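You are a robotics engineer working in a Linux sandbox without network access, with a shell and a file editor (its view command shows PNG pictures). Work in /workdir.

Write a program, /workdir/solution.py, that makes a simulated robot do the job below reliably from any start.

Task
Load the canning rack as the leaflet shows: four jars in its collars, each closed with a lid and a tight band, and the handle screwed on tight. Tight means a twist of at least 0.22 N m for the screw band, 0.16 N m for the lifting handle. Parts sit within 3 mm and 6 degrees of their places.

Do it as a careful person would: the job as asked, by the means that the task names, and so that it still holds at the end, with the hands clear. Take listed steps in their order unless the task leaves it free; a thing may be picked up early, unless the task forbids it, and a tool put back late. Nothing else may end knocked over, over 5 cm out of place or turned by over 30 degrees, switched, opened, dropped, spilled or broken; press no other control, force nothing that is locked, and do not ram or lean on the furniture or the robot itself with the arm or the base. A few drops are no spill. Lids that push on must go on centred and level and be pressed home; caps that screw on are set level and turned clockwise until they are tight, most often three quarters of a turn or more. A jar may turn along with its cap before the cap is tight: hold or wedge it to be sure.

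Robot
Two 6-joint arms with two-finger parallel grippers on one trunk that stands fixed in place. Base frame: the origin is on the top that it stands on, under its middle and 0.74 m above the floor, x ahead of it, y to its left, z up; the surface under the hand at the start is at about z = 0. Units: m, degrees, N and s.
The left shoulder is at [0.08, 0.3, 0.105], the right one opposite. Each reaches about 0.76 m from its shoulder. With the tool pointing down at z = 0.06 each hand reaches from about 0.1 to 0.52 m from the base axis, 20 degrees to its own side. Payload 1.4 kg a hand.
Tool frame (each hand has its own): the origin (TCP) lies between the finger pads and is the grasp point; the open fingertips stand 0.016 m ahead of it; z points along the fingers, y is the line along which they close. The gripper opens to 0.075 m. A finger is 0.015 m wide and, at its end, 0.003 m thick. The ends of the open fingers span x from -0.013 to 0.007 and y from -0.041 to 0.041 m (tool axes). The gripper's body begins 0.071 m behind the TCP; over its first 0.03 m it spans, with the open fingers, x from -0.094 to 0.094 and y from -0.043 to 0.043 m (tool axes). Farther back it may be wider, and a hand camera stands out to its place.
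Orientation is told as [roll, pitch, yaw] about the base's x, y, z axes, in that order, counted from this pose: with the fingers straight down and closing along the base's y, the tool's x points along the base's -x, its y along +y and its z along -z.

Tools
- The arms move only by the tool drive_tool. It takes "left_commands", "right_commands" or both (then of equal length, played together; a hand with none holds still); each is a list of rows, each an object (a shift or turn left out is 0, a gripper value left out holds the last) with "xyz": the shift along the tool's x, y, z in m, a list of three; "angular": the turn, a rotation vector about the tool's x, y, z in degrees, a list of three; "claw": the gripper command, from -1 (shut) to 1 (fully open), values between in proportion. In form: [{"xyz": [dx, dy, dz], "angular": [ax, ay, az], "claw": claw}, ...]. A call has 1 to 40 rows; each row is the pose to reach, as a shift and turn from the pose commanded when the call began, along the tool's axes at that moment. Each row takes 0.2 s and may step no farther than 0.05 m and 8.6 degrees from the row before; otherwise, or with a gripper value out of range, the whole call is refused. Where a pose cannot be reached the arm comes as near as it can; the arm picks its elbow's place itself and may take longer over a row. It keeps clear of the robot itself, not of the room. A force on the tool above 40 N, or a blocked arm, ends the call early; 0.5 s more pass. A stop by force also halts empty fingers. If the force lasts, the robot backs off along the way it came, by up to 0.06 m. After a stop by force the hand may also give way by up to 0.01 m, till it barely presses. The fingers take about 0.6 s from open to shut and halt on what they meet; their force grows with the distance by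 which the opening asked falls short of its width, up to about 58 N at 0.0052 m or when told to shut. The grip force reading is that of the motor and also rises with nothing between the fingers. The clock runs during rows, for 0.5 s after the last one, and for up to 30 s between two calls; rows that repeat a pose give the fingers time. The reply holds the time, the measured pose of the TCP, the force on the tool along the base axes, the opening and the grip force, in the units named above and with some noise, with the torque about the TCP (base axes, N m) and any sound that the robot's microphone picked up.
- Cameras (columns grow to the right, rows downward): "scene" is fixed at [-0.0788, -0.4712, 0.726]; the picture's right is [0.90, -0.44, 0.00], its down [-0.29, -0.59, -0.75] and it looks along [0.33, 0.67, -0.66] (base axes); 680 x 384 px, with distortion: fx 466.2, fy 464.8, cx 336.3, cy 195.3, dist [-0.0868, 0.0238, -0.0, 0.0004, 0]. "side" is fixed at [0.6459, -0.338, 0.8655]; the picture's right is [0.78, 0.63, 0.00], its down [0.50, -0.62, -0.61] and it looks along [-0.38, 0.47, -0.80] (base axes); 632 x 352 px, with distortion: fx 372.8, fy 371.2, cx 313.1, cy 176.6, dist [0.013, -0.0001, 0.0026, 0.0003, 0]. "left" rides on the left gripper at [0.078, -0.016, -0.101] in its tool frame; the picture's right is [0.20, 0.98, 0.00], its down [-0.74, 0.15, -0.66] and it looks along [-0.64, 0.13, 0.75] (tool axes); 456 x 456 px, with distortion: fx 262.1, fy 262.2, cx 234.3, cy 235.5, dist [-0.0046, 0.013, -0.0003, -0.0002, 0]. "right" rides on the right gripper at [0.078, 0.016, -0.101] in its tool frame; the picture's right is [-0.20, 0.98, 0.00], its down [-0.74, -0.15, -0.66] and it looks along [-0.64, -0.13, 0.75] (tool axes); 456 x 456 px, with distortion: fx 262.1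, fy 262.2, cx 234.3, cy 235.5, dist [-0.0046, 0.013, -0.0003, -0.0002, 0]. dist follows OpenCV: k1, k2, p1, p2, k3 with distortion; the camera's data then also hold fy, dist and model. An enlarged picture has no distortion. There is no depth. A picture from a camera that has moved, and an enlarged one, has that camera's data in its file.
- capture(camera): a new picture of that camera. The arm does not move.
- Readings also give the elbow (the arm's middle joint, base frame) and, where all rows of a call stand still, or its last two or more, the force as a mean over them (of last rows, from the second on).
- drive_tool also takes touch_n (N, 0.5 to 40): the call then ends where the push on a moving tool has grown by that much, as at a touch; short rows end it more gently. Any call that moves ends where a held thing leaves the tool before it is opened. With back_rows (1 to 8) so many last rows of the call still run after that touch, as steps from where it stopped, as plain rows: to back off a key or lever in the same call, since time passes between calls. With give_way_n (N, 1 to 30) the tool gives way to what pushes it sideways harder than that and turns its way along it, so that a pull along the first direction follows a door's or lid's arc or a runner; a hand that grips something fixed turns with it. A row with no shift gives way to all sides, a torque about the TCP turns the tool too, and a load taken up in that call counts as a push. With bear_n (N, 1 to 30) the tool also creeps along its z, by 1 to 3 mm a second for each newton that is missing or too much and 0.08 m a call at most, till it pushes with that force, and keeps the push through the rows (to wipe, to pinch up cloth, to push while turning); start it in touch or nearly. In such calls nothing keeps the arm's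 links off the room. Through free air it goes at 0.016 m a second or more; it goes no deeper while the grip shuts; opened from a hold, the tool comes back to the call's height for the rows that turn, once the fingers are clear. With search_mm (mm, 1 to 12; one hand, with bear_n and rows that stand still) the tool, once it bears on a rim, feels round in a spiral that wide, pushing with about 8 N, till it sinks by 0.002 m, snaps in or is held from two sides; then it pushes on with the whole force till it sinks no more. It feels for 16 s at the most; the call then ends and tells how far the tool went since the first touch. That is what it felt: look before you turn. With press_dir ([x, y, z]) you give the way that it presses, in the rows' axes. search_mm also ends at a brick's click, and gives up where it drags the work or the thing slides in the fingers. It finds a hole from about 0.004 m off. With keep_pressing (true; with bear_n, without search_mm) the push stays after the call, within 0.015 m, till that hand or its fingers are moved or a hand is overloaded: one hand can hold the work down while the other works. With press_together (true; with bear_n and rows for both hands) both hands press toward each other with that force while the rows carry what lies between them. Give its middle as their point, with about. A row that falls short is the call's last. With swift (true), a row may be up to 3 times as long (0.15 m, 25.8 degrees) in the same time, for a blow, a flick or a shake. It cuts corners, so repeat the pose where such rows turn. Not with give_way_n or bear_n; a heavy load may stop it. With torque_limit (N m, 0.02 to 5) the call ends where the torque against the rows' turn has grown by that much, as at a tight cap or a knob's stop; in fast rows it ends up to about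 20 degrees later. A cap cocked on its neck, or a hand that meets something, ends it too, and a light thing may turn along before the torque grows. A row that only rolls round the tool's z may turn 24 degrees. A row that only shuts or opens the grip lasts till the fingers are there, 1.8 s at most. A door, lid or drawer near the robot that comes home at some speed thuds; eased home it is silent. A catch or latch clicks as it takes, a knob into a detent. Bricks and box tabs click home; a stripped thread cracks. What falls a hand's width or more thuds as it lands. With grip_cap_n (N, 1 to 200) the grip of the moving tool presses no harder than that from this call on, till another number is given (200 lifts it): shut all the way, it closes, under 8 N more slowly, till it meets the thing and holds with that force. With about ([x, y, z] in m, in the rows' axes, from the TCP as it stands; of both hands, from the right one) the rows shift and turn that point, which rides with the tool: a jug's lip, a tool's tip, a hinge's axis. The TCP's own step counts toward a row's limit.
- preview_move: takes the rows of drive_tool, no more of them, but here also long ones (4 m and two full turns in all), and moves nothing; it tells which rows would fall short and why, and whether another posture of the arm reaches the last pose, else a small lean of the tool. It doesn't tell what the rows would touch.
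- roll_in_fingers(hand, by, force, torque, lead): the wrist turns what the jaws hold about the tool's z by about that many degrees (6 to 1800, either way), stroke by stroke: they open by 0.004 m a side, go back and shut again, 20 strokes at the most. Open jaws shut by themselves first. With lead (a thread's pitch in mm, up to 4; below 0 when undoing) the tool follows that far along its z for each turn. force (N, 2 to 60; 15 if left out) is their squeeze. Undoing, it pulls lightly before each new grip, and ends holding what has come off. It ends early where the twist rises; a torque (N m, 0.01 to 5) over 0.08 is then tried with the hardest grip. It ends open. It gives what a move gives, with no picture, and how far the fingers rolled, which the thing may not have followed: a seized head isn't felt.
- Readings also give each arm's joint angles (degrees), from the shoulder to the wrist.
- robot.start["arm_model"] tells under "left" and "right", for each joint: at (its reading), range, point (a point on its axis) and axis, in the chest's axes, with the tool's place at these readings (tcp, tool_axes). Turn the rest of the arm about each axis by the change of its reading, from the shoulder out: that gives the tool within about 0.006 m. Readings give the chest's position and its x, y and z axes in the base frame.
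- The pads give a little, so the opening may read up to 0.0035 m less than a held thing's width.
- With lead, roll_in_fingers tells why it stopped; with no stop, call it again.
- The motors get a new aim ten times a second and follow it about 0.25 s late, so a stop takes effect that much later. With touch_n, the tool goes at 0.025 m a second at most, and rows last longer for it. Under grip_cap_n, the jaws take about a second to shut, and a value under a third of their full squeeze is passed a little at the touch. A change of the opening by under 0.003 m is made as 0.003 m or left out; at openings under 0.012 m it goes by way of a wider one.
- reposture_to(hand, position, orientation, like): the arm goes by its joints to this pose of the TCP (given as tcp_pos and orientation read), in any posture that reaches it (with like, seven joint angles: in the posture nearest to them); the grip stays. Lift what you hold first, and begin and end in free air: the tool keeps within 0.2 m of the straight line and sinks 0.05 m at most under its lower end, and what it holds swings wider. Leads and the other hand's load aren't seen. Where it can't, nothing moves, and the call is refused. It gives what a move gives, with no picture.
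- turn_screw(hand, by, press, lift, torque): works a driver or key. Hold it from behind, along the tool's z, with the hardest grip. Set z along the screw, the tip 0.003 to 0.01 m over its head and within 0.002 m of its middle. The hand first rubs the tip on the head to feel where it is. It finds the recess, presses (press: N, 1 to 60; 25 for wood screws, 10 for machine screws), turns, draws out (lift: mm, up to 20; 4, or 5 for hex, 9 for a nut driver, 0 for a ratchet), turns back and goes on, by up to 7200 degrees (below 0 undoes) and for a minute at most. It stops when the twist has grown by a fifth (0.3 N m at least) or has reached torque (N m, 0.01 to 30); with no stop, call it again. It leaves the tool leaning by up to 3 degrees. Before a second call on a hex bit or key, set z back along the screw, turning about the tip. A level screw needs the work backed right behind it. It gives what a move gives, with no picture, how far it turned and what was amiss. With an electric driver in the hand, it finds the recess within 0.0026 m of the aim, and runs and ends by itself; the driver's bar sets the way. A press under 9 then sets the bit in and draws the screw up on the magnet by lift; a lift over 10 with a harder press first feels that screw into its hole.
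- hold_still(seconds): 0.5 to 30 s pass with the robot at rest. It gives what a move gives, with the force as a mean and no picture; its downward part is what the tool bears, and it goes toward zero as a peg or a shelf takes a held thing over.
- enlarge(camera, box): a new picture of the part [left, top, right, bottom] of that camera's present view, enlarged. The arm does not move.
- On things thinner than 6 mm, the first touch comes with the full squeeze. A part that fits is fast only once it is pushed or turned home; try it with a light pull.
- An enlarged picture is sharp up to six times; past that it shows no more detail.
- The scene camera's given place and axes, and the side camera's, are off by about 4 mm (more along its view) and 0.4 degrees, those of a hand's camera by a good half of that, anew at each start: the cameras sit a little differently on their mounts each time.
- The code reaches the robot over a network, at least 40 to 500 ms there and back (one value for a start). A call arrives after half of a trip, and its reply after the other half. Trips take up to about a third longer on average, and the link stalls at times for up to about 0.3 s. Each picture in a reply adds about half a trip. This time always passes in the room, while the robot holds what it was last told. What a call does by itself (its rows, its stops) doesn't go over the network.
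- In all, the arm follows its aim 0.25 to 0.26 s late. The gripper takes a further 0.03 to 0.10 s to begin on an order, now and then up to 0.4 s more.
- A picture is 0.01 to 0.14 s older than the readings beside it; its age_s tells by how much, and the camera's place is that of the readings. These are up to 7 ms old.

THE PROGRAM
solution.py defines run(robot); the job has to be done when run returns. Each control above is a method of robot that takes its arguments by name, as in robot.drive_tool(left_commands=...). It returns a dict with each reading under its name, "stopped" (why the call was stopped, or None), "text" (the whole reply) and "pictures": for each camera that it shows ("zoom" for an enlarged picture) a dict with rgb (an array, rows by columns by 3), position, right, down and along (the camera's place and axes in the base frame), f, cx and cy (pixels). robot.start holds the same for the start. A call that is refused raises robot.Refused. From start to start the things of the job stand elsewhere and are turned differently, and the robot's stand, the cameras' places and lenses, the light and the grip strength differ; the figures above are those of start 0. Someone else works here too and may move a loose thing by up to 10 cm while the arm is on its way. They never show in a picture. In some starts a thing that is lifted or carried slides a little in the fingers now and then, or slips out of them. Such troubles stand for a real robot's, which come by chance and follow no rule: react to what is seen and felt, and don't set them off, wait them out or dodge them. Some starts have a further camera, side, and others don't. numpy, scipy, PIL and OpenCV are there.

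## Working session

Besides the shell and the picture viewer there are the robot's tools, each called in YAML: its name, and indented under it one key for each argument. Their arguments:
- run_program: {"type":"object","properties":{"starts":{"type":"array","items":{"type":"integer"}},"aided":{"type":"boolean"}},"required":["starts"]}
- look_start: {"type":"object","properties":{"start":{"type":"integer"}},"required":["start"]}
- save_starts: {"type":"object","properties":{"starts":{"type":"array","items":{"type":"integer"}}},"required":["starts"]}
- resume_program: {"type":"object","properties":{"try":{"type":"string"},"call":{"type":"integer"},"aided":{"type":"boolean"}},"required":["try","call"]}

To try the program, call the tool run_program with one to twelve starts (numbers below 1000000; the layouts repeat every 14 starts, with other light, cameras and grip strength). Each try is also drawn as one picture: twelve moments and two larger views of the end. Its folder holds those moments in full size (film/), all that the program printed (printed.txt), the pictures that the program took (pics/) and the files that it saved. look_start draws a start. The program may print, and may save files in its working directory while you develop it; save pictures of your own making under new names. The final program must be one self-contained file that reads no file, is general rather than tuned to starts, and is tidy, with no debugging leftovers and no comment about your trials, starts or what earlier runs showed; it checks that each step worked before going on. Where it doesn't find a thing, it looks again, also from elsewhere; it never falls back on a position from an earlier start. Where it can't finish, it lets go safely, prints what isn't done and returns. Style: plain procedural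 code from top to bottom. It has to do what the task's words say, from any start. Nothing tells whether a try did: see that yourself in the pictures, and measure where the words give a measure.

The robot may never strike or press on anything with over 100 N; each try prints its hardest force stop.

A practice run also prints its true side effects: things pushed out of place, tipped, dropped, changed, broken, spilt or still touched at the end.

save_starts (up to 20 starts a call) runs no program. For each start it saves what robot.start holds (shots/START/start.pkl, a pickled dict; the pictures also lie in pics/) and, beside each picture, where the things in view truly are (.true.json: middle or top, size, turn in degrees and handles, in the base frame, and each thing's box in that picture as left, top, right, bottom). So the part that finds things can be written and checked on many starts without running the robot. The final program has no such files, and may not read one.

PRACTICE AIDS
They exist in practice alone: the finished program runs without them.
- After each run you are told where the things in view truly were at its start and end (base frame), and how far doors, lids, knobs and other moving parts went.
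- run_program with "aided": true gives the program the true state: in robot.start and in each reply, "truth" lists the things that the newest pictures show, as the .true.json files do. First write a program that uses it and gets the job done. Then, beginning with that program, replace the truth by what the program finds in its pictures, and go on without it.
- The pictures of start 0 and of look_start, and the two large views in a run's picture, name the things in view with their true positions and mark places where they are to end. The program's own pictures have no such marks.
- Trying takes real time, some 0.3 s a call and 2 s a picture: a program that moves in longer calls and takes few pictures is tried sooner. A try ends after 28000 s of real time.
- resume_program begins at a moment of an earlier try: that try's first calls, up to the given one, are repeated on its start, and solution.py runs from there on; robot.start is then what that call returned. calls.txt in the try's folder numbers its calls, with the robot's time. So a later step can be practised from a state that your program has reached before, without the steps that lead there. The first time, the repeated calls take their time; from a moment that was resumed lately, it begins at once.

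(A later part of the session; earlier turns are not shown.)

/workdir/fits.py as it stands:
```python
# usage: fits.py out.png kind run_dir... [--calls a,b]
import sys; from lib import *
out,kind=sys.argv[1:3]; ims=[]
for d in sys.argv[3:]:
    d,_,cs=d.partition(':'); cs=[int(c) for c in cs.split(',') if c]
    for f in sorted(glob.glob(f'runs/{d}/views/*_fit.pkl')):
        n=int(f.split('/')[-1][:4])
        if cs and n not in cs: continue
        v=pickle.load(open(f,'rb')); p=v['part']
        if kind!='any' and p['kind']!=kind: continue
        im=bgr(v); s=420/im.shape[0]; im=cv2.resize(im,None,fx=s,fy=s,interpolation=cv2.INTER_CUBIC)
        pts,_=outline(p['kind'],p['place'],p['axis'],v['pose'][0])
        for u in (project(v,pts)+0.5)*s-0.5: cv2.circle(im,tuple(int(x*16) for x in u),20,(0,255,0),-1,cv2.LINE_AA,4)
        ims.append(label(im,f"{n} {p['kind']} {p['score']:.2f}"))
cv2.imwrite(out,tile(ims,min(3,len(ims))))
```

```bash
cd /workdir && cut -c1-200 runs/036_start7/log.txt | head -150
```

```text
[  53   67.3]     fit ['left'] [325.5 120.9   0. ] 0.51
[  69   95.7]     fit ['right'] [321.7 116.4   0. ] 0.8
[  69   95.7]     fit ['left', 'right'] [322.4 118.6   0. ] 0.68
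[  69   95.7]   calibrated True [322.4 118.6   0. ] -2.0986625121287648
[  69   95.7]   frame [5.1 3.6 0. ] -1.098595185259729
[  79  133.1]   part band [181.5 311.3   0. ] 0.72
[  79  133.1]   part band [ 467.  -155.2    0. ] 0.74
[  79  133.1]   part band [353.5 -61.4  -0. ] 0.77
[  79  133.1]   part band [390.9 467.7   0. ] 0.85
[  79  133.1]   part handle [ 217.8 -240.8    9.2] 0.71
[  79  133.1]   part jar [399.3 352.7   0. ] 0.68
[  79  133.1]   part jar [465.3  20.3   0. ] 0.42
[  79  133.1]   part jar [142.6 186.4   0. ] 0.76
[  79  133.1]   part jar [306.6 277.    0. ] 0.6
[  79  133.1]   part lid [283.2 394.7  24. ] 0.69
[  79  133.1]   part lid [277.2 478.2  24. ] 0.68
[  79  133.1]   part lid [ 289.  -293.9   24. ] 0.71
[  79  133.1] CKPT 79 ['collar', 'collar', 'collar', 'collar']
[  79  133.1] errand jar [306.6 277.    0. ] l [306.6 277.   45. ] q [ -5.   8. 114.  61.  -1.  -3.] lean 0 slot 0 cpu 5.8
[  85  149.1]   fit jar@[308.1 278.1   0. ] sc 0.76 err [-2.3 -0.7  0. ] tilt 0 yaw -11.0 moved [0.4 0.4 0. ]
[  89  153.1]   settle left 1.4
[  92  159.4] pick_up True l [309.5 277.9 134.2] q [-5.  6. 96. 81. -1. -3.] lean 0 F [3.7, -0.1, -2.1] M [0.01, -0.01, 0.01] w 0.0552 g 23.9
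[  94  162.4]   track_rack [320.9 118.7   0. ] [-1.5  0.2]
[  95  162.4]   fit collar@[369.8 162.7   0. ] sc 0.40 moved [1.3 0.1 0. ]
[  96  164.4]   held [ 0.  0. 45.]
[  97  164.4]     fit jar@[365.3 164.6  88. ] sc 0.38 err [ 0.1  1.  -1. ] tilt 0 yaw -78.0 moved [-0.1 -0.5 -0.5]
[  97  164.4]   held [-0.4 -0.2 45.5]
[  98  165.8]   lower to l [369.9 163.2  49.5] q [-28.  24.  93.  66.  -1.  40.] lean 0
[ 101  170.7]   left -1.3 l [369.3 164.1  48.2] q [-28.  24.  93.  66.  -1.  40.] lean 0 F [0.3, -0.1, 0.8] M [0.04, 0.05, 0.02] w 0.0552 g 23.8
[ 104  173.8]     fit jar@[368.3 164.7   4. ] sc 0.54 err [-0.9  2.   0. ] tilt 0 yaw -78.0 moved [-0.4 -0.1  0. ]
[ 104  173.8]   sits True
[ 104  173.8] put_in_slot True
[ 104  173.8] CKPT 104 ['jar', 'collar', 'collar', 'collar']
[ 104  173.8] errand jar [142.6 186.4   0. ] l [142.6 186.4  45. ] q [-45. -17. 138.  63.  -1. -27.] lean 0 slot 2 cpu 4.5
[ 109  185.6]   fit jar@[141.8 187.5   0. ] sc 0.74 err [ 0.1 -2.6  0. ] tilt 0 yaw 107.0 moved [0.6 0.3 0. ]
[ 113  193.1] pick_up True l [142.7 185.7 133.4] q [-45. -19. 119.  84.  -1. -26.] lean 0 F [-0.2, 1.6, -4.4] M [-0.04, 0.01, -0.02] w 0.0552 g 21.3
[ 115  195.6]   track_rack [321.8 119.9   0. ] [-0.6  1.3]
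[ 116  195.6]   fit collar@[273.8  76.2   0. ] sc 0.43 moved [-0.9  0.9  0. ]
[ 117  197.4]   held [ 0.  0. 45.]
[ 118  197.4]     fit jar@[276.7  73.4  87.8] sc 0.35 err [ 0.2 -1.9 -0.2] tilt 0 yaw 82.0 moved [ 1.  -1.4 -0.4]
[ 118  197.4]   held [-1.7 -0.2 45.4]
[ 119  198.8]   lower to l [272.8  77.6  49.4] q [-45.  20.  98.  65.  -1.  -2.] lean 0
[ 125  206.5]   left -0.5 l [274.   76.3  48.9] q [-45.  20.  98.  65.  -0.  -2.] lean 0 F [1.7, -3.0, -0.3] M [-0.01, 0.07, 0.0] w 0.0552 g 21.7
[ 128  209.4]     fit jar@[274.1  75.5   4. ] sc 0.60 err [ 0.6 -0.   0. ] tilt 0 yaw 82.0 moved [0.2 0.3 0. ]
[ 128  209.4]   sits True
[ 128  209.4] put_in_slot True
[ 128  209.4] CKPT 128 ['jar', 'collar', 'jar', 'collar']
[ 128  209.4] errand jar [399.3 352.7   0. ] l [399.3 352.7  45. ] q [ 3. 24. 95. 65. -1. 54.] lean 0 slot 3 cpu 2.8
[ 133  218.8]   fit jar@[399.2 353.3   0. ] sc 0.73 err [-3.6  2.2  0. ] tilt 0 yaw 49.0 moved [ 0.2 -0.1  0. ]
[ 140  229.1] pick_up True l [395.5 353.4 132.7] q [ 3. 21. 78. 84. -1. 55.] lean 0 F [1.9, -0.3, -3.0] M [0.06, 0.01, -0.01] w 0.0549 g 20.5
[ 142  232.1]   track_rack [322.  119.7   0. ] [-0.4  1.1]
[ 143  232.1]   fit collar@[364.9  72.3   0. ] sc 0.22 moved [-0.1  1.1  0. ]
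[ 143  232.1]   find_rack_again
[ 145  234.1]     track_rack [322.  117.9   0. ] [-0.4 -0.7]
[ 145  234.1]   rack [322.  117.9   0. ]
[ 147  239.4]   track_rack [320.7 119.    0. ] [-1.7  0.4]
[ 148  239.4]   fit collar@[365.9  71.3   0. ] sc 0.22 moved [ 1.2 -0.1  0. ]
[ 148  239.4]   find_rack_again
[ 150  241.4]     track_rack [322.2 118.8   0. ] [-0.2  0.3]
[ 150  241.4]   rack [322.2 118.8   0. ]
[ 152  247.4]   track_rack [320.5 119.    0. ] [-1.9  0.4]
[ 153  247.4]   fit collar@[365.6  71.    0. ] sc 0.24 moved [ 1.1 -0.4  0. ]
[ 153  247.4]   find_rack_again
[ 155  249.5]     track_rack [322.7 119.    0. ] [0.3 0.4]
[ 155  249.5]   rack [322.7 119.    0. ]
[ 157  255.7]   track_rack [321.2 119.6   0. ] [-1.2  1. ]
[ 158  255.7]   fit collar@[366.1  71.9   0. ] sc 0.22 moved [ 0.6 -0.4  0. ]
[ 158  255.7]   find_rack_again
[ 160  257.7]     track_rack [322.1 118.8   0. ] [-0.3  0.2]
[ 160  257.7]   rack [322.1 118.8   0. ]
[ 160  257.7]   set_aside
[ 162  265.7]     lower to l [360. 300.  45.] q [  0.  19. 101.  63.  -1.  -3.] lean 0
[ 166  271.2]     left 0.5 l [358.9 299.8  45.5] q [  0.  19. 101.  64.  -1.  -3.] lean 0 F [-2.1, 0.2, -1.0] M [0.0, -0.04, -0.01] w 0.0549 g 20.5
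[ 169  274.1] put_in_slot False
[ 169  274.1] CKPT 169 ['jar', 'collar', 'jar', 'collar']
[ 169  274.1] errand jar [358.9 299.4   0. ] l [358.9 299.4  45. ] q [  0.  19. 101.  63.  -1.  -3.] lean 0 slot 3 cpu 2.3
[ 174  282.2]   fit jar@[359.7 300.    0. ] sc 0.73 err [-2.1  0.2  0. ] tilt 0 yaw 104.0 moved [0.5 1.1 0. ]
[ 177  288.9] pick_up True l [360.3 300.5 134. ] q [ 0. 17. 83. 83. -1. -3.] lean 0 F [-0.3, 0.2, -2.5] M [-0.01, 0.0, -0.03] w 0.0549 g 23.4
[ 179  291.8]   track_rack [321.  119.2   0. ] [-1.4  0.6]
[ 180  291.8]   fit collar@[366.   71.8   0. ] sc 0.23 moved [0.9 0.  0. ]
[ 180  291.8]   find_rack_again
[ 182  293.8]     track_rack [321.7 118.8   0. ] [-0.6  0.2]
[ 182  293.8]   rack [321.7 118.8   0. ]
[ 184  299.3]   track_rack [321.2 121.4   0. ] [-1.2  2.9]
[ 185  299.3]   fit collar@[365.6  73.2   0. ] sc 0.21 moved [ 0.1 -0.9  0. ]
[ 185  299.3]   find_rack_again
[ 187  301.2]     track_rack [321.9 118.3   0. ] [-0.4 -0.3]
[ 187  301.2]   rack [321.9 118.3   0. ]
[ 189  305.9]   track_rack [321.4 119.6   0. ] [-1.   1.1]
[ 190  305.9]   fit collar@[366.1  71.7   0. ] sc 0.23 moved [ 0.6 -0.6  0. ]
[ 190  305.9]   find_rack_again
[ 192  307.7]     track_rack [322.6 118.9   0. ] [0.2 0.3]
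[ 192  307.7]   rack [322.6 118.9   0. ]
[ 194  313.0]   track_rack [320.2 118.9   0. ] [-2.2  0.3]
[ 195  313.0]   fit collar@[365.2  71.    0. ] sc 0.24 moved [ 1.  -0.3  0. ]
[ 195  313.0]   find_rack_again
[ 197  314.9]     track_rack [322.  118.3   0. ] [-0.4 -0.3]
[ 197  314.9]   rack [322.  118.3   0. ]
[ 197  314.9]   set_aside
[ 199  322.7]     lower to l [360. 300.  45.] q [  0.  19. 101.  63.  -1.  -3.] lean 0
[ 202  327.2]     left 0.4 l [360.1 299.9  45.4] q [  0.  19. 101.  63.  -1.  -3.] lean 0 F [-0.2, 0.8, 1.3] M [-0.01, 0.03, -0.01] w 0.0549 g 22.4
[ 205  330.3] put_in_slot False
[ 205  330.3] CKPT 205 ['jar', 'collar', 'jar', 'collar']
[ 205  330.3] errand jar [359.9 298.4   0. ] l [359.9 298.4  45. ] q [  0.  19. 101.  63.  -1.  -3.] lean 0 slot 3 cpu 2.3
[ 210  338.6]   fit jar@[360.9 299.8   0. ] sc 0.72 err [-2.9  1.   0. ] tilt 0 yaw 102.0 moved [0.6 1.  0. ]
[ 216  348.0] pick_up True l [362.7 300.7 136.6] q [ 1. 18. 82. 84. -1. -3.] lean 0 F [-2.7, -0.5, -3.6] M [-0.01, -0.04, -0.01] w 0.0549 g 22.4
[ 218  350.8]   track_rack [321.  119.6   0. ] [-1.3  1.1]
[ 219  350.8]   fit collar@[365.6  71.7   0. ] sc 0.23 moved [ 0.2 -0.8  0. ]
[ 219  350.8]   find_rack_again
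[ 221  353.0]     track_rack [322.2 119.1   0. ] [-0.2  0.5]
[ 221  353.0]   rack [322.2 119.1   0. ]
[ 223  359.1]   track_rack [321.2 119.8   0. ] [-1.1  1.2]
[ 224  359.1]   fit collar@[366.3  71.9   0. ] sc 0.24 moved [ 0.9 -0.5  0. ]
[ 224  359.1]   find_rack_again
[ 226  361.0]     track_rack [322.  118.6   0. ] [-0.4 -0. ]
[ 226  361.0]   rack [322.  118.6   0. ]
[ 228  366.7]   track_rack [321.  118.4   0. ] [-1.3 -0.2]
[ 229  366.7]   fit collar@[365.9  70.4   0. ] sc 0.23 moved [ 0.7 -0.6  0. ]
[ 229  366.7]   find_rack_again
[ 231  368.8]     track_rack [322.4 119.2   0. ] [-0.   0.7]
[ 231  368.8]   rack [322.4 119.2   0. ]
[ 233  373.4]   track_rack [320.7 119.6   0. ] [-1.7  1.1]
[ 234  373.4]   fit collar@[365.9  71.9   0. ] sc 0.23 moved [ 1.1 -0.3  0. ]
[ 234  373.4]   find_rack_again
[ 236  375.3]     track_rack [322.1 118.3   0. ] [-0.3 -0.3]
[ 236  375.3]   rack [322.1 118.3   0. ]
[ 236  375.3]   set_aside
[ 238  383.2]     lower to l [360. 300.  45.] q [  0.  19. 101.  63.  -1.  -3.] lean 0
[ 243  389.3]     left -0.8 l [360.2 300.1  44.2] q [  0.  19. 101.  63.  -1.  -3.] lean 0 F [0.5, -0.7, -1.2] M [0.03, 0.02, 0.02] w 0.0549 g 21.7
[ 246  392.5] put_in_slot False
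[ 246  392.5] CKPT 246 ['jar', 'collar', 'jar', 'collar']
[ 246  392.5] errand jar [360.1 299.7   0. ] l [360.1 299.7  45. ] q [  0.  19. 101.  63.  -1.  -3.] lean 0 slot 3 cpu 2.2
[ 251  400.9]   fit jar@[360.7 300.7   0. ] sc 0.72 err [-2.2  0.9  0. ] tilt 0 yaw 103.0 moved [0.3 1.4 0. ]
[ 259  412.4] pick_up True l [363.7 300.5 133.6] q [ 1. 18. 82. 83. -1. -3.] lean 0 F [-1.6, 0.9, -3.4] M [-0.01, 0.01, -0.01] w 0.0549 g 21.0
[ 261  415.2]   track_rack [319.5 121.3   0. ] [-2.9  2.8]
[ 262  415.2]   fit collar@[366.1  72.3   0. ] sc 0.24 moved [ 3.9 -0.4  0. ]
[ 262  415.2]   find_rack_again
[ 264  417.3]     track_rack [322.6 118.7   0. ] [0.2 0.2]
[ 264  417.3]   rack [322.6 118.7   0. ]
[ 266  423.0]   track_rack [320.9 119.5   0. ] [-1.4  0.9]
[ 267  423.0]   fit collar@[366.   71.5   0. ] sc 0.23 moved [ 1.  -0.6  0. ]
[ 267  423.0]   find_rack_again
[ 269  424.9]     track_rack [322.  118.6   0. ] [-0.3  0. ]
[ 269  424.9]   rack [322.  118.6   0. ]
[ 271  430.3]   track_rack [320.4 119.1   0. ] [-2.   0.6]
[ 272  430.3]   fit collar@[365.1  71.    0. ] sc 0.21 moved [ 0.7 -0.7  0. ]
[ 272  430.3]   find_rack_again
[ 274  432.3]     track_rack [322.2 118.7   0. ] [-0.2  0.2]
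[ 274  432.3]   rack [322.2 118.7   0. ]
[ 276  437.9]   track_rack [321.  118.9   0. ] [-1.3  0.4]
```

View /workdir/runs/036_start7/film.png

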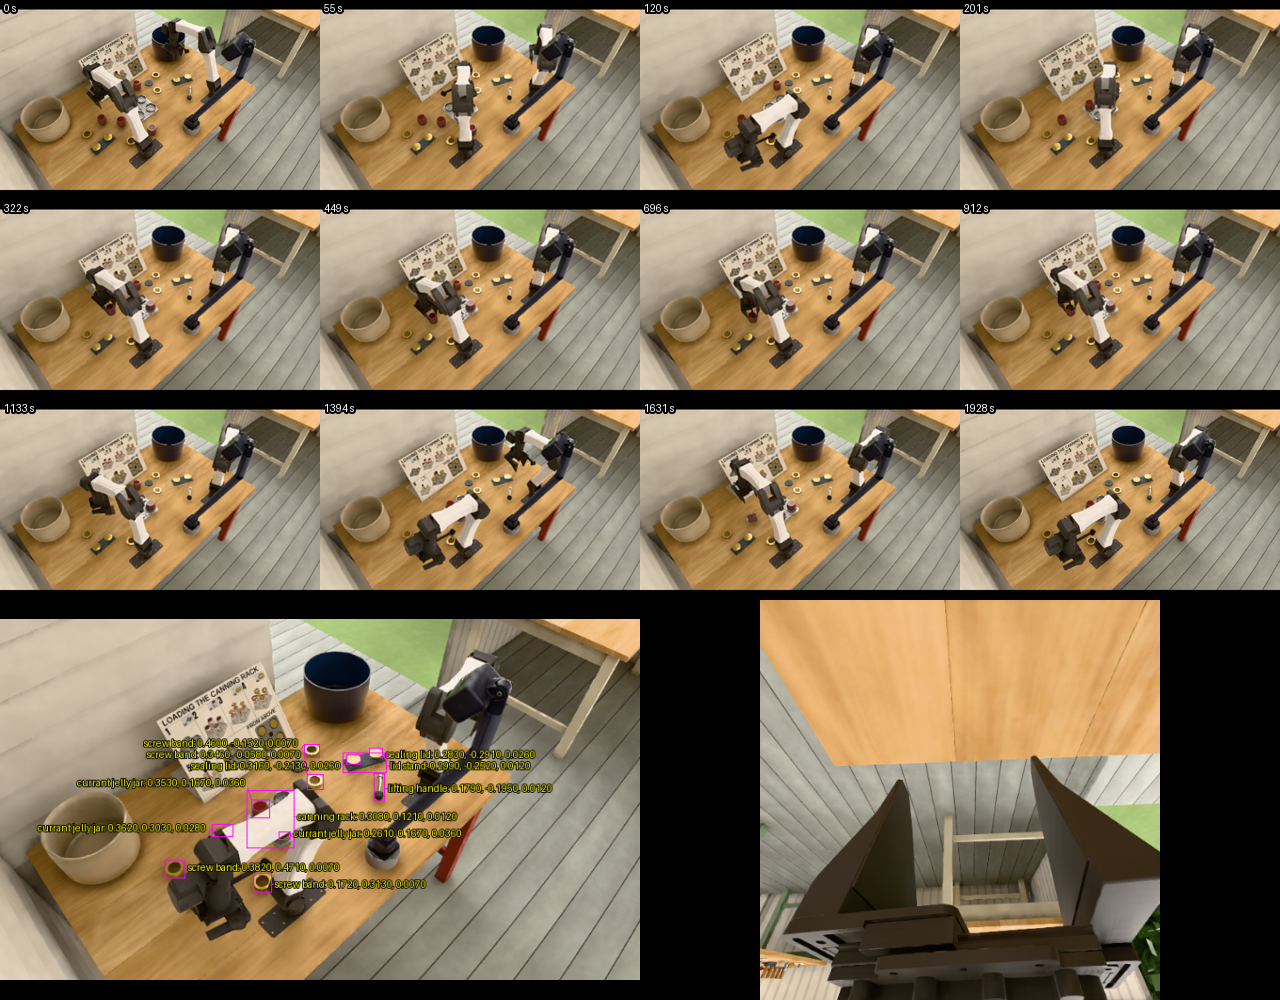

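```bash
cd /workdir && python3 fits.py tmp/a.png collar 036_start7:95,116,143,148,180,185 && grep -n "errand\|put_in_slot\|let_slip\|set_aside\|SOUND\|STOP\|SEARCH\|Error" runs/036_start7/log.txt | sed -n '14,200p' | cut -c1-170 | awk 'NR>25' | head -60
```

```text
335:[ 559  875.2]   set_aside
338:[ 569  892.4] put_in_slot False
340:[ 569  892.4] errand jar [356.3 301.5   0. ] l [356.3 301.5  45. ] q [ -3.  17. 103.  63.  -1.  25.] lean 0 slot 3 cpu 2.8
363:[ 602  941.9]   set_aside
366:[ 610  958.1] put_in_slot False
368:[ 610  958.1] errand jar [360.1 298.8   0. ] l [360.1 298.8  45. ] q [ -4.  18. 102.  63.  -1.  25.] lean 0 slot 3 cpu 3.0
370:[ 621  977.1]      STOP {} stopped in row 5 (left hand): the held thing left the tool; the commanded pose is now the measured one
371:[ 621  977.1]   let_slip l [361.8 297.  103.5] q [-4. 16. 91. 76. -1. 25.] lean 0 F [2.0, 0.2, 0.4] M [0.01, -0.04, 0.02] w 0.035 g 0.0
374:[ 624  980.3] errand jar [363.9 297.1   0. ] l [363.9 297.1  45. ] q [ -7.  15. 106.  62.  -1.  54.] lean 0 slot 3 cpu 2.5
397:[ 656 1032.8]   set_aside
400:[ 667 1053.0] put_in_slot False
402:[ 667 1053.0] errand jar [359.4 301.5   0. ] l [359.4 301.5  45. ] q [ -6.  15. 107.  62.  -1.  54.] lean 0 slot 3 cpu 2.6
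404:[ 680 1073.1]      STOP {} stopped in row 7 (left hand): the held thing left the tool; the commanded pose is now the measured one
405:[ 680 1073.1]   let_slip l [361.2 299.8 135.2] q [-6. 12. 89. 82. -1. 53.] lean 0 F [-1.0, -0.2, -0.1] M [-0.06, 0.02, 0.04] w 0.0363 g 0.0
408:[ 683 1077.1] errand jar [386.8 316.7   0. ] l [386.8 316.7  45. ] q [  5.  25.  93.  66.  -1. -17.] lean 0 slot 3 cpu 2.4
431:[ 714 1124.7]   set_aside
434:[ 725 1144.0] put_in_slot False
436:[ 725 1144.0] errand jar [365.4 292.9   0. ] l [365.4 292.9  45. ] q [  6.  16. 105.  62.  -1. -60.] lean 0 slot 3 cpu 2.4
440:[ 732 1153.5] errand jar [465.3  20.3   0. ] l [464.6  19.9  44.9] q [-42.  48.  57.  76. -10. 101.] lean 10 slot 1 cpu 2.0
444:[ 747 1177.0] errand jar [465.8  18.9   0. ] r [464.1  18.7  44.7] q [39. 52. 48. 65.  9. 32.] lean 20 slot 3 cpu 1.9
448:[ 759 1201.9] errand jar [465.6  20.7   0. ] l [464.9  20.2  44.9] q [-42.  48.  57.  76. -10. 101.] lean 10 slot 1 cpu 2.1
452:[ 774 1230.6] errand jar [465.8  18.6   0. ] r [464.1  18.5  44.7] q [39. 52. 48. 65.  9. 32.] lean 20 slot 3 cpu 2.1
456:[ 788 1258.5] errand jar [465.8  20.7   0. ] l [463.   21.6  44. ] q [-36.  29.  91.  29. -11. -18.] lean 36 slot 1 cpu 2.8
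469:[ 817 1317.6] put_in_slot False
471:[ 817 1317.6] errand jar [268.5 162.6   4. ] l [268.5 162.6  49. ] q [-39.   6. 117.  61.  -1.  39.] lean 0 slot 1 cpu 2.2
483:[ 841 1350.8] put_in_slot True
485:[ 841 1350.8]   SEARCH jar
493:    part, arm, pose, slot = next_errand(world, kind, open_slots(world, kind))
498:  File "solution.py", line 1305, in next_errand
499:    raise RuntimeError(f"no further {kind} was found")
500:RuntimeError: no further jar was found
503:[ 975 1542.1]   SEARCH jar
511:    part, arm, pose, slot = next_errand(world, kind, open_slots(world, kind))
516:  File "solution.py", line 1305, in next_errand
517:    raise RuntimeError(f"no further {kind} was found")
518:RuntimeError: no further jar was found
521:[1109 1733.8]   SEARCH jar
529:    part, arm, pose, slot = next_errand(world, kind, open_slots(world, kind))
534:  File "solution.py", line 1305, in next_errand
535:    raise RuntimeError(f"no further {kind} was found")
536:RuntimeError: no further jar was found
```

View /workdir/tmp/a.png

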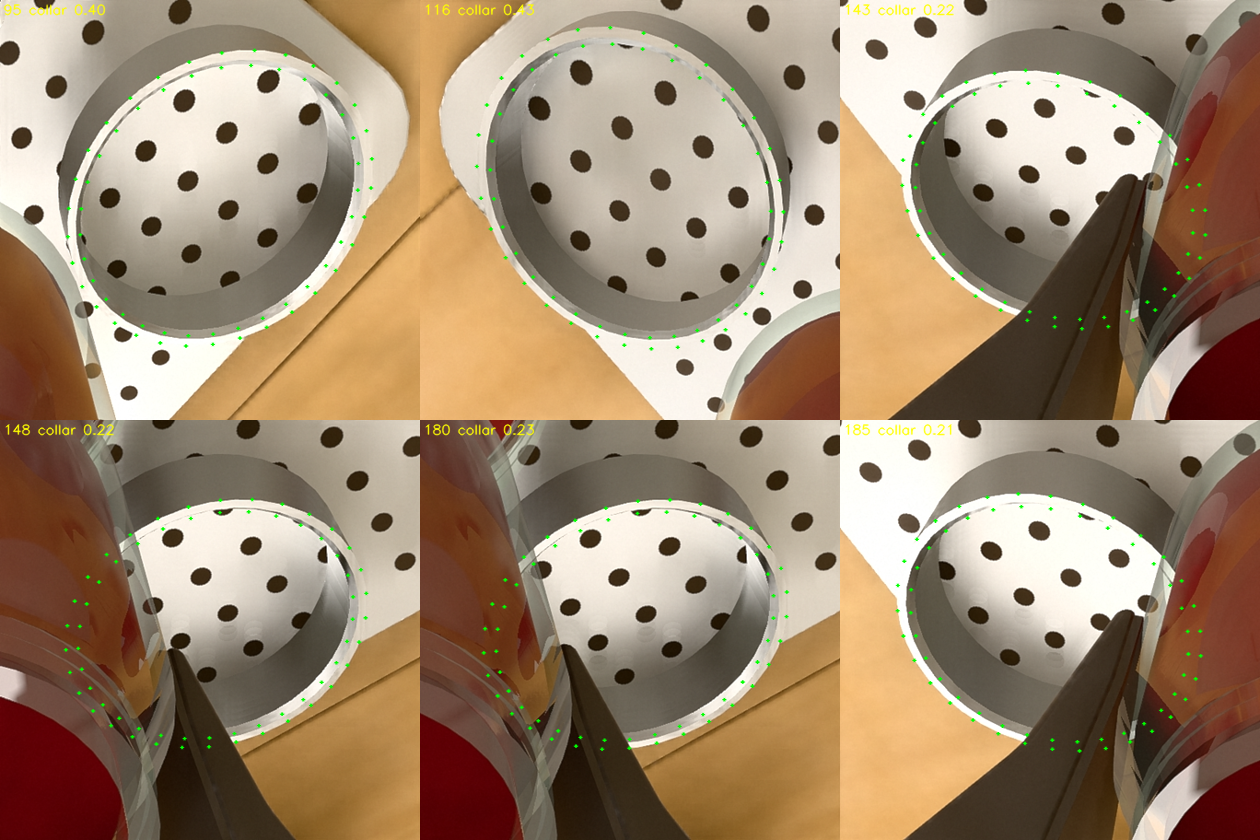

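```bash
cd /workdir && sed -n '368,373p;402,484p' runs/036_start7/log.txt | grep -v "track_rack\|find_rack\|  rack \|fit collar" | cut -c1-190
```

```text
[ 610  958.1] errand jar [360.1 298.8   0. ] l [360.1 298.8  45. ] q [ -4.  18. 102.  63.  -1.  25.] lean 0 slot 3 cpu 3.0
[ 615  967.4]   fit jar@[361.  299.6   0. ] sc 0.71 err [-2.8  0.8  0. ] tilt 0 yaw 137.0 moved [0.1 0.2 0. ]
[ 621  977.1]      STOP {} stopped in row 5 (left hand): the held thing left the tool; the commanded pose is now the measured one
[ 621  977.1]   let_slip l [361.8 297.  103.5] q [-4. 16. 91. 76. -1. 25.] lean 0 F [2.0, 0.2, 0.4] M [0.01, -0.04, 0.02] w 0.035 g 0.0
[ 624  980.3] pick_up False l [290.5 297.1 169.8] q [ -0. -11. 104.  76.  -1.  -3.] lean 15 F [-0.9, 1.1, -2.0] M [0.0, 0.0, -0.06] w 0.0747 g 0.0
[ 624  980.3] CKPT 624 ['jar', 'collar', 'jar', 'collar']
[ 667 1053.0] errand jar [359.4 301.5   0. ] l [359.4 301.5  45. ] q [ -6.  15. 107.  62.  -1.  54.] lean 0 slot 3 cpu 2.6
[ 672 1061.2]   fit jar@[360.1 300.    0. ] sc 0.77 err [-1.7  0.2  0. ] tilt 0 yaw 141.0 moved [ 0.4 -0.5  0. ]
[ 680 1073.1]      STOP {} stopped in row 7 (left hand): the held thing left the tool; the commanded pose is now the measured one
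[ 680 1073.1]   let_slip l [361.2 299.8 135.2] q [-6. 12. 89. 82. -1. 53.] lean 0 F [-1.0, -0.2, -0.1] M [-0.06, 0.02, 0.04] w 0.0363 g 0.0
[ 683 1077.1] pick_up False l [291.1 299.1 169.3] q [  0. -11. 104.  76.  -1.  -3.] lean 15 F [-0.7, 0.6, -1.6] M [-0.01, -0.02, 0.0] w 0.075 g 0.1
[ 683 1077.1] CKPT 683 ['jar', 'collar', 'jar', 'collar']
[ 683 1077.1] errand jar [386.8 316.7   0. ] l [386.8 316.7  45. ] q [  5.  25.  93.  66.  -1. -17.] lean 0 slot 3 cpu 2.4
[ 688 1085.5]   fit jar@[392.7 314.4   0. ] sc 0.32 err [-3.5 -1.8  4. ] tilt 90 yaw 120.0 moved [-0.4 -2.5  0. ]
[ 694 1094.8] pick_up True l [385.7 315.1 134.4] q [  5.  23.  76.  85.  -1. -18.] lean 1 F [5.5, 1.0, -0.8] M [-0.05, 0.0, 0.01] w 0.0567 g 21.8
[ 714 1124.7]   set_aside
[ 716 1133.7]     lower to l [360. 300.  45.] q [  7.  15. 107.  62.  -1. -60.] lean 0
[ 722 1141.1]     left 0.5 l [358.6 300.9  45.5] q [  8.  14. 107.  62.  -1. -60.] lean 0 F [-2.2, -0.7, -0.1] M [0.01, -0.01, 0.05] w 0.0546 g 21.9
[ 725 1144.0] put_in_slot False
[ 725 1144.0] CKPT 725 ['jar', 'collar', 'jar', 'collar']
[ 725 1144.0] errand jar [365.4 292.9   0. ] l [365.4 292.9  45. ] q [  6.  16. 105.  62.  -1. -60.] lean 0 slot 3 cpu 2.4
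[ 730 1151.9]   fit jar@[368.8 294.7   0. ] sc 0.25 err [-4.  -4.9  4. ] tilt 90 yaw 155.0 moved [3.1 2.4 0. ]
[ 732 1153.5] pick_up False l [368.  293.2 133.7] q [  6.  14.  88.  82.  -1. -60.] lean 0 F [1.1, -0.1, 0.3] M [0.01, 0.03, -0.02] w 0.0747 g 0.1
[ 732 1153.5] CKPT 732 ['jar', 'collar', 'jar', 'collar']
[ 732 1153.5] errand jar [465.3  20.3   0. ] l [464.6  19.9  44.9] q [-42.  48.  57.  76. -10. 101.] lean 10 slot 1 cpu 2.0
[ 737 1167.3]   fit jar@[466.7  19.    0. ] sc 0.82 err [1.2 1.3 0. ] tilt 0 yaw -144.0 moved [0.6 0.1 0. ]
[ 747 1177.0] pick_up False l [411.6  51.9 133.7] q [-44.  32.  64.  85. -10. 100.] lean 10 F [2.2, -3.6, 1.5] M [-0.03, 0.0, 0.0] w 0.0747 g 0.1
[ 747 1177.0] CKPT 747 ['jar', 'collar', 'jar', 'collar']
[ 747 1177.0] errand jar [465.8  18.9   0. ] r [464.1  18.7  44.7] q [39. 52. 48. 65.  9. 32.] lean 20 slot 3 cpu 1.9
[ 753 1196.0]   fit jar@[464.9  21.4   0. ] sc 0.51 err [-0.6  3.6  0. ] tilt 0 yaw -144.0 moved [-1.4  2.5  0. ]
[ 759 1201.9] pick_up False r [435.9   4.7 133.8] q [40. 46. 37. 81.  9. 32.] lean 20 F [3.0, 3.0, 0.8] M [0.02, 0.04, -0.01] w 0.075 g 0.0
[ 759 1201.9] CKPT 759 ['jar', 'collar', 'jar', 'collar']
[ 759 1201.9] errand jar [465.6  20.7   0. ] l [464.9  20.2  44.9] q [-42.  48.  57.  76. -10. 101.] lean 10 slot 1 cpu 2.1
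[ 765 1221.7]   fit jar@[468.   20.7   0. ] sc 0.84 err [2.6 2.9 0. ] tilt 0 yaw -144.0 moved [ 0.6 -0.2  0. ]
[ 774 1230.6] pick_up False l [411.4  53.9 136.2] q [-43.  31.  65.  85. -10. 100.] lean 10 F [2.4, -3.0, 0.7] M [-0.04, -0.04, -0.03] w 0.0747 g 0.1
[ 774 1230.6] CKPT 774 ['jar', 'collar', 'jar', 'collar']
[ 774 1230.6] errand jar [465.8  18.6   0. ] r [464.1  18.5  44.7] q [39. 52. 48. 65.  9. 32.] lean 20 slot 3 cpu 2.1
[ 780 1251.0]   fit jar@[465.1  20.7   0. ] sc 0.44 err [-0.3  2.9  0. ] tilt 0 yaw -144.0 moved [-0.6  1.9  0. ]
[ 788 1258.5] pick_up False r [440.2   7.8 132.4] q [40. 49. 31. 83.  9. 32.] lean 20 F [0.7, 0.4, -1.2] M [0.0, -0.02, 0.02] w 0.075 g 0.0
[ 788 1258.5] CKPT 788 ['jar', 'collar', 'jar', 'collar']
[ 788 1258.5] errand jar [465.8  20.7   0. ] l [463.   21.6  44. ] q [-36.  29.  91.  29. -11. -18.] lean 36 slot 1 cpu 2.8
[ 794 1275.7]   fit jar@[464.5  18.5   0. ] sc 0.35 err [-1.   0.7  0. ] tilt 0 yaw -144.0 moved [-1.1 -1.8  0. ]
[ 799 1284.7] pick_up True l [426.4  31.8 133.5] q [-38.  20.  83.  48. -12. -20.] lean 35 F [3.1, -2.8, -1.1] M [0.02, 0.06, 0.01] w 0.0549 g 22.2
[ 803 1289.2]   held [23.5  0.  37.4]
[ 804 1289.2]     fit jar@[254.1 180.8  91.8] sc 0.20 err [ 2.7 -3.   5.8] tilt 1 yaw -154.0 moved [ 5.1 -2.  -0.7]
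[ 804 1289.2]   held [23.5  0.  37.4]
[ 805 1290.6]   lower to l [273.7 167.5  48. ] q [-31. -25. 146.  26.  -0.  -3.] lean 36
[ 812 1299.0]   left 5.7 l [273.9 167.2  53.8] q [-31. -26. 146.  27.  -0.  -3.] lean 37 F [2.0, -1.5, 1.3] M [0.0, 0.01, 0.02] w 0.0546 g 22.8
[ 814 1314.3]   feel_home 5.8 l [263.2 164.2  53.9] q [-34. -28. 147.  27.  -4.  -6.] lean 37 F [0.5, 0.0, -1.3] M [0.01, -0.11, 0.06] w 0.0546 g 23.1
[ 817 1317.6]     fit jar@[268.5 162.6   4. ] sc 0.44 err [ 0.3 -2.   0. ] tilt 0 yaw -154.0 moved [-0.7  0.6  0. ]
[ 817 1317.6]   sits False
[ 817 1317.6] put_in_slot False
[ 817 1317.6] CKPT 817 ['jar', 'collar', 'jar', 'collar']
[ 817 1317.6] errand jar [268.5 162.6   4. ] l [268.5 162.6  49. ] q [-39.   6. 117.  61.  -1.  39.] lean 0 slot 1 cpu 2.2
[ 821 1325.1]   fit jar@[268.3 163.4   4. ] sc 0.60 err [ 0.1 -1.2  0. ] tilt 0 yaw -154.0 moved [-0.2  0.8  0. ]
[ 827 1334.4] pick_up True l [269.9 161.3 133.2] q [-39.   3. 100.  80.  -0.  39.] lean 0 F [-0.6, 0.1, -2.5] M [0.03, -0.03, -0.01] w 0.0552 g 21.8
[ 831 1339.6]   held [ 0.  0. 45.]
[ 832 1339.6]     fit jar@[278.  163.7  89.4] sc 0.38 err [-1.1 -0.8  0.4] tilt 1 yaw -72.0 moved [-0.2 -0.2 -0.1]
[ 832 1339.6]   held [ 0.2 -0.2 45.1]
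[ 833 1341.1]   lower to l [269.5 163.5  49.1] q [-27.   7. 115.  61.  -1. -31.] lean 0
[ 838 1347.8]   left -0.3 l [268.3 163.7  48.9] q [-27.   7. 115.  61.  -1. -31.] lean 0 F [2.3, -1.1, 1.1] M [-0.05, -0.09, 0.0] w 0.0552 g 21.5
[ 841 1350.8]     fit jar@[268.1 164.7   4. ] sc 0.59 err [-1.1 -0.9  0. ] tilt 0 yaw -72.0 moved [-0.2  0.3  0. ]
[ 841 1350.8]   sits True
[ 841 1350.8] put_in_slot True
[ 841 1350.8] CKPT 841 ['jar', 'jar', 'jar', 'collar']
```

```bash
cd /workdir && grep -n "CKPT\|errand\|put_in_slot\|let_slip\|set_aside\|SOUND\|STOP\|SEARCH\|Error\|wedge\|pick_up F\|sits False\|find_rack" runs/036_start6/log.txt | grep -v CKPT | cut -c1-175
```

```text
20:[  81  139.7] errand jar [214.1  35.2   0. ] l [214.1  35.2  45. ] q [-60.  19. 100.  60.   0.   2.] lean 0 slot 3 cpu 5.4
32:[ 102  177.8] put_in_slot True
34:[ 102  177.8] errand jar [119.8  80.   -0. ] l [119.8  80.   45. ] q [-75.   3. 119.  57.   0.   2.] lean 0 slot 1 cpu 6.2
46:[ 123  211.5] put_in_slot True
48:[ 123  211.5] errand jar [201.9 249.7   0. ] l [201.9 249.7  45. ] q [-13. -16. 136.  59.  -0. -23.] lean 0 slot 2 cpu 2.6
60:[ 144  243.6] put_in_slot True
62:[ 144  243.6] errand jar [134.4 -60.6   0. ] l [134.4 -60.6  45. ] q [-78.  32.  80.  67.   0.   2.] lean 0 slot 0 cpu 1.3
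74:[ 170  276.9] put_in_slot True
76:[ 170  276.9] errand lid [ 255.  -249.1   24. ] r [ 255.  -249.1   36.5] q [ 14.  -0. 126.  55.  -1.  -1.] lean 0 slot 2 cpu 4.2
88:[ 196  317.7] put_in_slot True
90:[ 196  317.7] errand lid [259.2 341.4  24. ] l [259.2 341.4  36.5] q [ 12.  -2. 126.  55.  -1.   2.] lean 0 slot 1 cpu 3.1
102:[ 221  353.7] put_in_slot True
104:[ 221  353.7] errand lid [244.5 423.8  24. ] l [244.5 423.8  36.5] q [ 34.   2. 122.  55.  -1.   2.] lean 0 slot 3 cpu 2.0
116:[ 242  383.1] put_in_slot True
118:[ 242  383.1] errand lid [ 272.5 -167.6   24. ] l [ 273.8 -166.2   36.3] q [ -58.   54.   47.   75.   10. -102.] lean 10 slot 0 cpu 0.9
120:[ 255  401.2] pick_up False l [ 264.5 -126.2  117.6] q [ -56.   43.   48.   85.   10. -100.] lean 10 F [4.4, -5.7, 1.8] M [0.02, -0.01, 0.05] w 0.066 g 0.0
122:[ 255  401.2] errand lid [ 276.2 -167.9   24. ] l [ 274.7 -164.7   35.9] q [-65.  48.  55.  55.   0.   2.] lean 20 slot 0 cpu 1.0
134:[ 280  435.5] put_in_slot True
136:[ 280  435.5] errand band [ 400.  -165.7    0. ] r [ 396.2 -165.    17.4] q [ 23.  18. 108.  37.  10.  31.] lean 20 slot 3 cpu 4.4
150:[ 311  500.0] put_in_slot True
166:[ 358  591.9]     wedge 0.36 l [388.9  59.7  69.4] q [-30.  34.  72.  72.   1. -64.] lean 2 F [-3.1, 2.1, 4.6] M [-0.21, 0.0, -0.01] w 0.0515 g 47.7
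169:[ 361  595.4] errand band [351.5 345.    0. ] l [351.5 345.   16.5] q [  9.  19. 107.  53.  -1.   2.] lean 0 slot 1 cpu 3.9
181:[ 382  625.4] put_in_slot True
197:[ 423  706.7]     wedge 0.28 l [297.3 151.1  68. ] q [-23.   6. 111.  62.   1. -62.] lean 1 F [-1.8, 0.9, 4.9] M [-0.18, -0.04, 0.03] w 0.0515 g 45.7
200:[ 426  710.2] errand band [159.2 547.5   0. ] l [159.2 547.5  16.5] q [ 68.  13. 114.  51.  -1.   2.] lean 0 slot 0 cpu 2.5
213:[ 450  745.0] put_in_slot True
229:[ 495  832.4]     wedge 0.31 l [389.2 151.   68.1] q [-17.  23.  89.  66.   1. -64.] lean 1 F [-2.5, 0.6, 1.4] M [-0.13, -0.04, 0.05] w 0.0515 g 47.4
232:[ 498  835.9] errand band [  62.2 -167.4    0. ] r [  62.2 -167.4   16.5] q [ 76. -19. 145.  54.  -2.  34.] lean 0 slot 2 cpu 1.4
235:[ 511  854.6] pick_up False r [  61.3 -167.2  117.2] q [ 76. -23. 124.  79.  -1.  34.] lean 0 F [-0.3, -1.4, -0.9] M [0.02, 0.01, 0.01] w 0.0719 g 0.1
237:[ 511  854.6] errand band [  60.9 -167.8    0. ] r [  60.9 -167.8   16.5] q [ 70. -24. 148.  56.  -2.  60.] lean 0 slot 2 cpu 1.5
240:[ 523  868.4] pick_up False r [  61.1 -167.3  117.3] q [ 69. -28. 127.  81.  -2.  59.] lean 0 F [-0.2, -0.6, -1.0] M [0.0, -0.02, 0.01] w 0.0719 g 0.1
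242:[ 523  868.4] errand band [  60.2 -167.4    0. ] r [  61.8 -168.2   17. ] q [ 92. -30. 150.  55. -10. -62.] lean 10 slot 2 cpu 1.5
245:[ 535  885.1] pick_up False r [  66.3 -168.8  118.2] q [ 89. -32. 127.  80. -11. -64.] lean 10 F [-0.5, 0.1, -1.7] M [0.05, 0.0, -0.03] w 0.0719 g 0.0
247:[ 535  885.1] errand band [  61.5 -167.3    0. ] r [  61.5 -167.3   16.5] q [ 76. -19. 145.  54.  -2.  34.] lean 0 slot 2 cpu 1.8
250:[ 547  902.0] pick_up False r [  62.3 -166.3  117.2] q [ 75. -24. 124.  79.  -2.  33.] lean 0 F [-0.4, -1.6, -1.8] M [-0.02, -0.01, 0.05] w 0.0719 g 0.0
252:[ 547  902.0] errand band [  60.8 -167.3    0. ] r [  60.8 -167.3   16.5] q [106. -29. 150.  58.  -2. -80.] lean 0 slot 2 cpu 1.7
255:[ 559  920.1] pick_up False r [  61.6 -167.   117.3] q [105. -32. 128.  83.  -2. -82.] lean 0 F [0.5, -0.7, -1.7] M [0.01, 0.03, 0.02] w 0.0719 g 0.0
257:[ 559  920.1] errand band [  62.4 -167.4    0. ] r [  62.4 -167.4   16.5] q [ 70. -24. 148.  56.  -2.  60.] lean 0 slot 2 cpu 1.8
260:[ 571  938.5] pick_up False r [  61.7 -165.7  117.3] q [ 69. -27. 127.  81.  -2.  60.] lean 0 F [0.3, -0.5, -1.8] M [0.09, -0.04, 0.02] w 0.0719 g 0.2
262:[ 571  938.5] errand band [  60.5 -167.5    0. ] r [  62.1 -168.2   17. ] q [ 92. -30. 150.  55. -10. -62.] lean 10 slot 2 cpu 1.6
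265:[ 583  955.5] pick_up False r [  65.5 -169.4  117. ] q [ 90. -32. 128.  79. -11. -64.] lean 10 F [-0.6, -0.6, -1.8] M [0.08, 0.0, -0.01] w 0.0719 g 0.1
267:[ 583  955.5] errand band [  61.6 -167.4    0. ] r [  61.6 -167.4   16.5] q [ 76. -19. 145.  54.  -2.  34.] lean 0 slot 2 cpu 1.9
270:[ 595  973.5] pick_up False r [  61.9 -166.6  117.3] q [ 75. -24. 124.  79.  -2.  34.] lean 0 F [0.8, -0.1, -1.9] M [-0.01, -0.01, 0.01] w 0.0719 g 0.0
272:[ 595  973.5] errand band [  60.9 -167.5    0. ] r [  60.9 -167.5   16.5] q [106. -29. 150.  58.  -2. -80.] lean 0 slot 2 cpu 2.5
275:[ 607  993.0] pick_up False r [  61.2 -166.6  117.9] q [105. -31. 128.  83.  -2. -81.] lean 0 F [0.2, -1.0, -1.0] M [0.04, -0.02, -0.01] w 0.0719 g 0.2
277:[ 607  993.0] errand band [  62.6 -167.6    0. ] r [  63.1 -165.9   17.1] q [ 82.  -5. 137.  58.  -3.   8.] lean 10 slot 2 cpu 1.8
289:[ 633 1049.0]   sits False
290:[ 633 1049.0] put_in_slot False
292:[ 633 1049.0] errand band [298.6  62.7  63.5] l [298.6  62.7  80. ] q [-45.  24.  85.  70.   0.   2.] lean 0 slot 2 cpu 1.5
297:[ 646 1075.1]   find_rack_again
302:[ 655 1092.5]   find_rack_again
307:[ 660 1101.1]   find_rack_again
312:[ 667 1117.0]   find_rack_again
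315:[ 669 1120.8]   set_aside
317:[ 672 1130.7]          STOP {} stopped in row 7 (left hand): the force on the tool passed its limit at 48 N (the readings are from after the stop); the commanded pose is n
318:[ 673 1132.5]            STOP {} stopped in row 3 (left hand): the force on the tool passed its limit at 54 N (the readings are from after the stop); the commanded pose is
319:[ 674 1134.3]            STOP {} stopped in row 3 (left hand): the force on the tool passed its limit at 52 N (the readings are from after the stop); the commanded pose is
320:[ 675 1136.1]            STOP {} stopped in row 3 (left hand): the force on the tool passed its limit at 51 N (the readings are from after the stop); the commanded pose is
321:[ 676 1137.9]            STOP {} stopped in row 3 (left hand): the force on the tool passed its limit at 53 N (the readings are from after the stop); the commanded pose is
324:[ 681 1142.6] put_in_slot False
326:[ 681 1142.6] errand band [200.7  -3.    0. ] l [200.7  -3.   16.5] q [-65.  27.  95.  57.   0.   2.] lean 0 slot 2 cpu 1.8
327:[ 683 1146.5] pick_up False l [199.8  -3.7 119. ] q [-65.  23.  77.  79.   0.   2.] lean 0 F [-1.6, 3.6, -2.4] M [-0.01, -0.02, 0.03] w 0.075 g 0.1
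329:[ 683 1146.5]   SEARCH band
330:[ 816 1336.7] errand band [212.9  93.5   0. ] l [212.9  93.5  16.5] q [-63.   4. 125.  50.   0.  73.] lean 0 slot 2 cpu 60.5
331:[ 819 1348.0] pick_up False l [211.2  92.6 119.6] q [-63.  -1. 106.  74.   0.  73.] lean 0 F [0.2, 0.0, -1.4] M [0.0, 0.0, -0.03] w 0.075 g 0.1
333:[ 819 1348.0] errand band [155.3 -29.8  -0. ] l [155.3 -29.8  16.5] q [-78.  27.  94.  57.   0.  31.] lean 0 slot 2 cpu 1.4
334:[ 821 1351.7] pick_up False l [154.8 -29.5 117.9] q [-77.  24.  75.  79.   0.  31.] lean 0 F [-0.7, 4.7, -2.3] M [-0.02, -0.04, -0.02] w 0.075 g 0.1
336:[ 821 1351.7]   SEARCH band
342:    part, arm, pose, slot = next_errand(world, kind, open_slots(world, kind))
347:  File "solution.py", line 1322, in next_errand
348:    raise RuntimeError(f"no {kind} can be gripped without knocking something")
349:RuntimeError: no band can be gripped without knocking something
352:[ 846 1393.4]   SEARCH band
353:[ 889 1453.8] errand band [210.1  94.6   0. ] r [208.8  91.1  17.4] q [68. 27. 95. 38. -2. -1.] lean 20 slot 2 cpu 23.5
354:[ 891 1461.7] pick_up False r [201.7  74.1 118.4] q [68. 20. 82. 58. -2. -1.] lean 20 F [-1.1, -3.6, -2.0] M [0.01, 0.02, -0.03] w 0.0747 g 0.0
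356:[ 891 1461.7]   SEARCH band
362:    part, arm, pose, slot = next_errand(world, kind, open_slots(world, kind))
367:  File "solution.py", line 1322, in next_errand
368:    raise RuntimeError(f"no {kind} can be gripped without knocking something")
369:RuntimeError: no band can be gripped without knocking something
372:[ 917 1506.5]   SEARCH band
373:[ 960 1566.1] errand band [208.6  94.5   0. ] l [208.6  94.5  16.5] q [-63.   6. 123.  50.   0.  58.] lean 0 slot 2 cpu 21.8
374:[ 963 1577.4] pick_up False l [208.7  93.7 119. ] q [-62.   1. 104.  74.   0.  58.] lean 0 F [-0.5, 2.4, -2.1] M [-0.05, 0.05, 0.02] w 0.075 g 0.1
376:[ 963 1577.4] errand band [163.4 -33.5  -0. ] l [163.4 -33.5  16.5] q [-79.  25.  98.  56.   0.  60.] lean 0 slot 2 cpu 1.7
377:[ 965 1581.8] pick_up False l [163. -33. 118.] q [-79.  21.  79.  78.   0.  60.] lean 0 F [-0.5, 2.4, -0.9] M [-0.01, 0.0, -0.04] w 0.075 g 0.1
379:[ 965 1581.8]   SEARCH band
385:    part, arm, pose, slot = next_errand(world, kind, open_slots(world, kind))
390:  File "solution.py", line 1322, in next_errand
391:    raise RuntimeError(f"no {kind} can be gripped without knocking something")
392:RuntimeError: no band can be gripped without knocking something
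395:[ 990 1624.7]   SEARCH band
401:    part, arm, pose, slot = next_errand(world, kind, open_slots(world, kind))
406:  File "solution.py", line 1322, in next_errand
407:    raise RuntimeError(f"no {kind} can be gripped without knocking something")
408:RuntimeError: no band can be gripped without knocking something
411:[1015 1661.1]   SEARCH band
412:[1058 1719.6] errand band [216.7  90.9   0. ] l [218.2  91.8  17. ] q [-56.   2. 126.  52.  10.  95.] lean 10 slot 2 cpu 21.1
413:[1061 1731.8] pick_up False l [223.8  96.9 119.4] q [-54.  -3. 107.  76.  10.  97.] lean 10 F [-1.0, 0.4, -0.9] M [0.01, 0.02, -0.03] w 0.075 g 0.1
415:[1061 1731.8] errand band [133.3 -34.7   0. ] l [133.3 -34.7  16.5] q [-80.  28.  93.  57.   0.  16.] lean 0 slot 2 cpu 1.6
416:[1063 1736.9] pick_up False l [133.9 -35.5 118.6] q [-79.  25.  74.  80.   1.  17.] lean 1 F [-0.6, 3.3, -3.0] M [-0.01, -0.01, -0.04] w 0.075 g 0.0
418:[1063 1736.9]   SEARCH band
424:    part, arm, pose, slot = next_errand(world, kind, open_slots(world, kind))
429:  File "solution.py", line 1322, in next_errand
430:    raise RuntimeError(f"no {kind} can be gripped without knocking something")
431:RuntimeError: no band can be gripped without knocking something
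434:[1178 1909.8]   SEARCH band
440:    part, arm, pose, slot = next_errand(world, kind, open_slots(world, kind))
445:  File "solution.py", line 1322, in next_errand
446:    raise RuntimeError(f"no {kind} can be gripped without knocking something")
447:RuntimeError: no band can be gripped without knocking something
450:[1203 1948.3]   SEARCH band
456:    part, arm, pose, slot = next_errand(world, kind, open_slots(world, kind))
461:  File "solution.py", line 1322, in next_errand
462:    raise RuntimeError(f"no {kind} can be gripped without knocking something")
463:RuntimeError: no band can be gripped without knocking something
```

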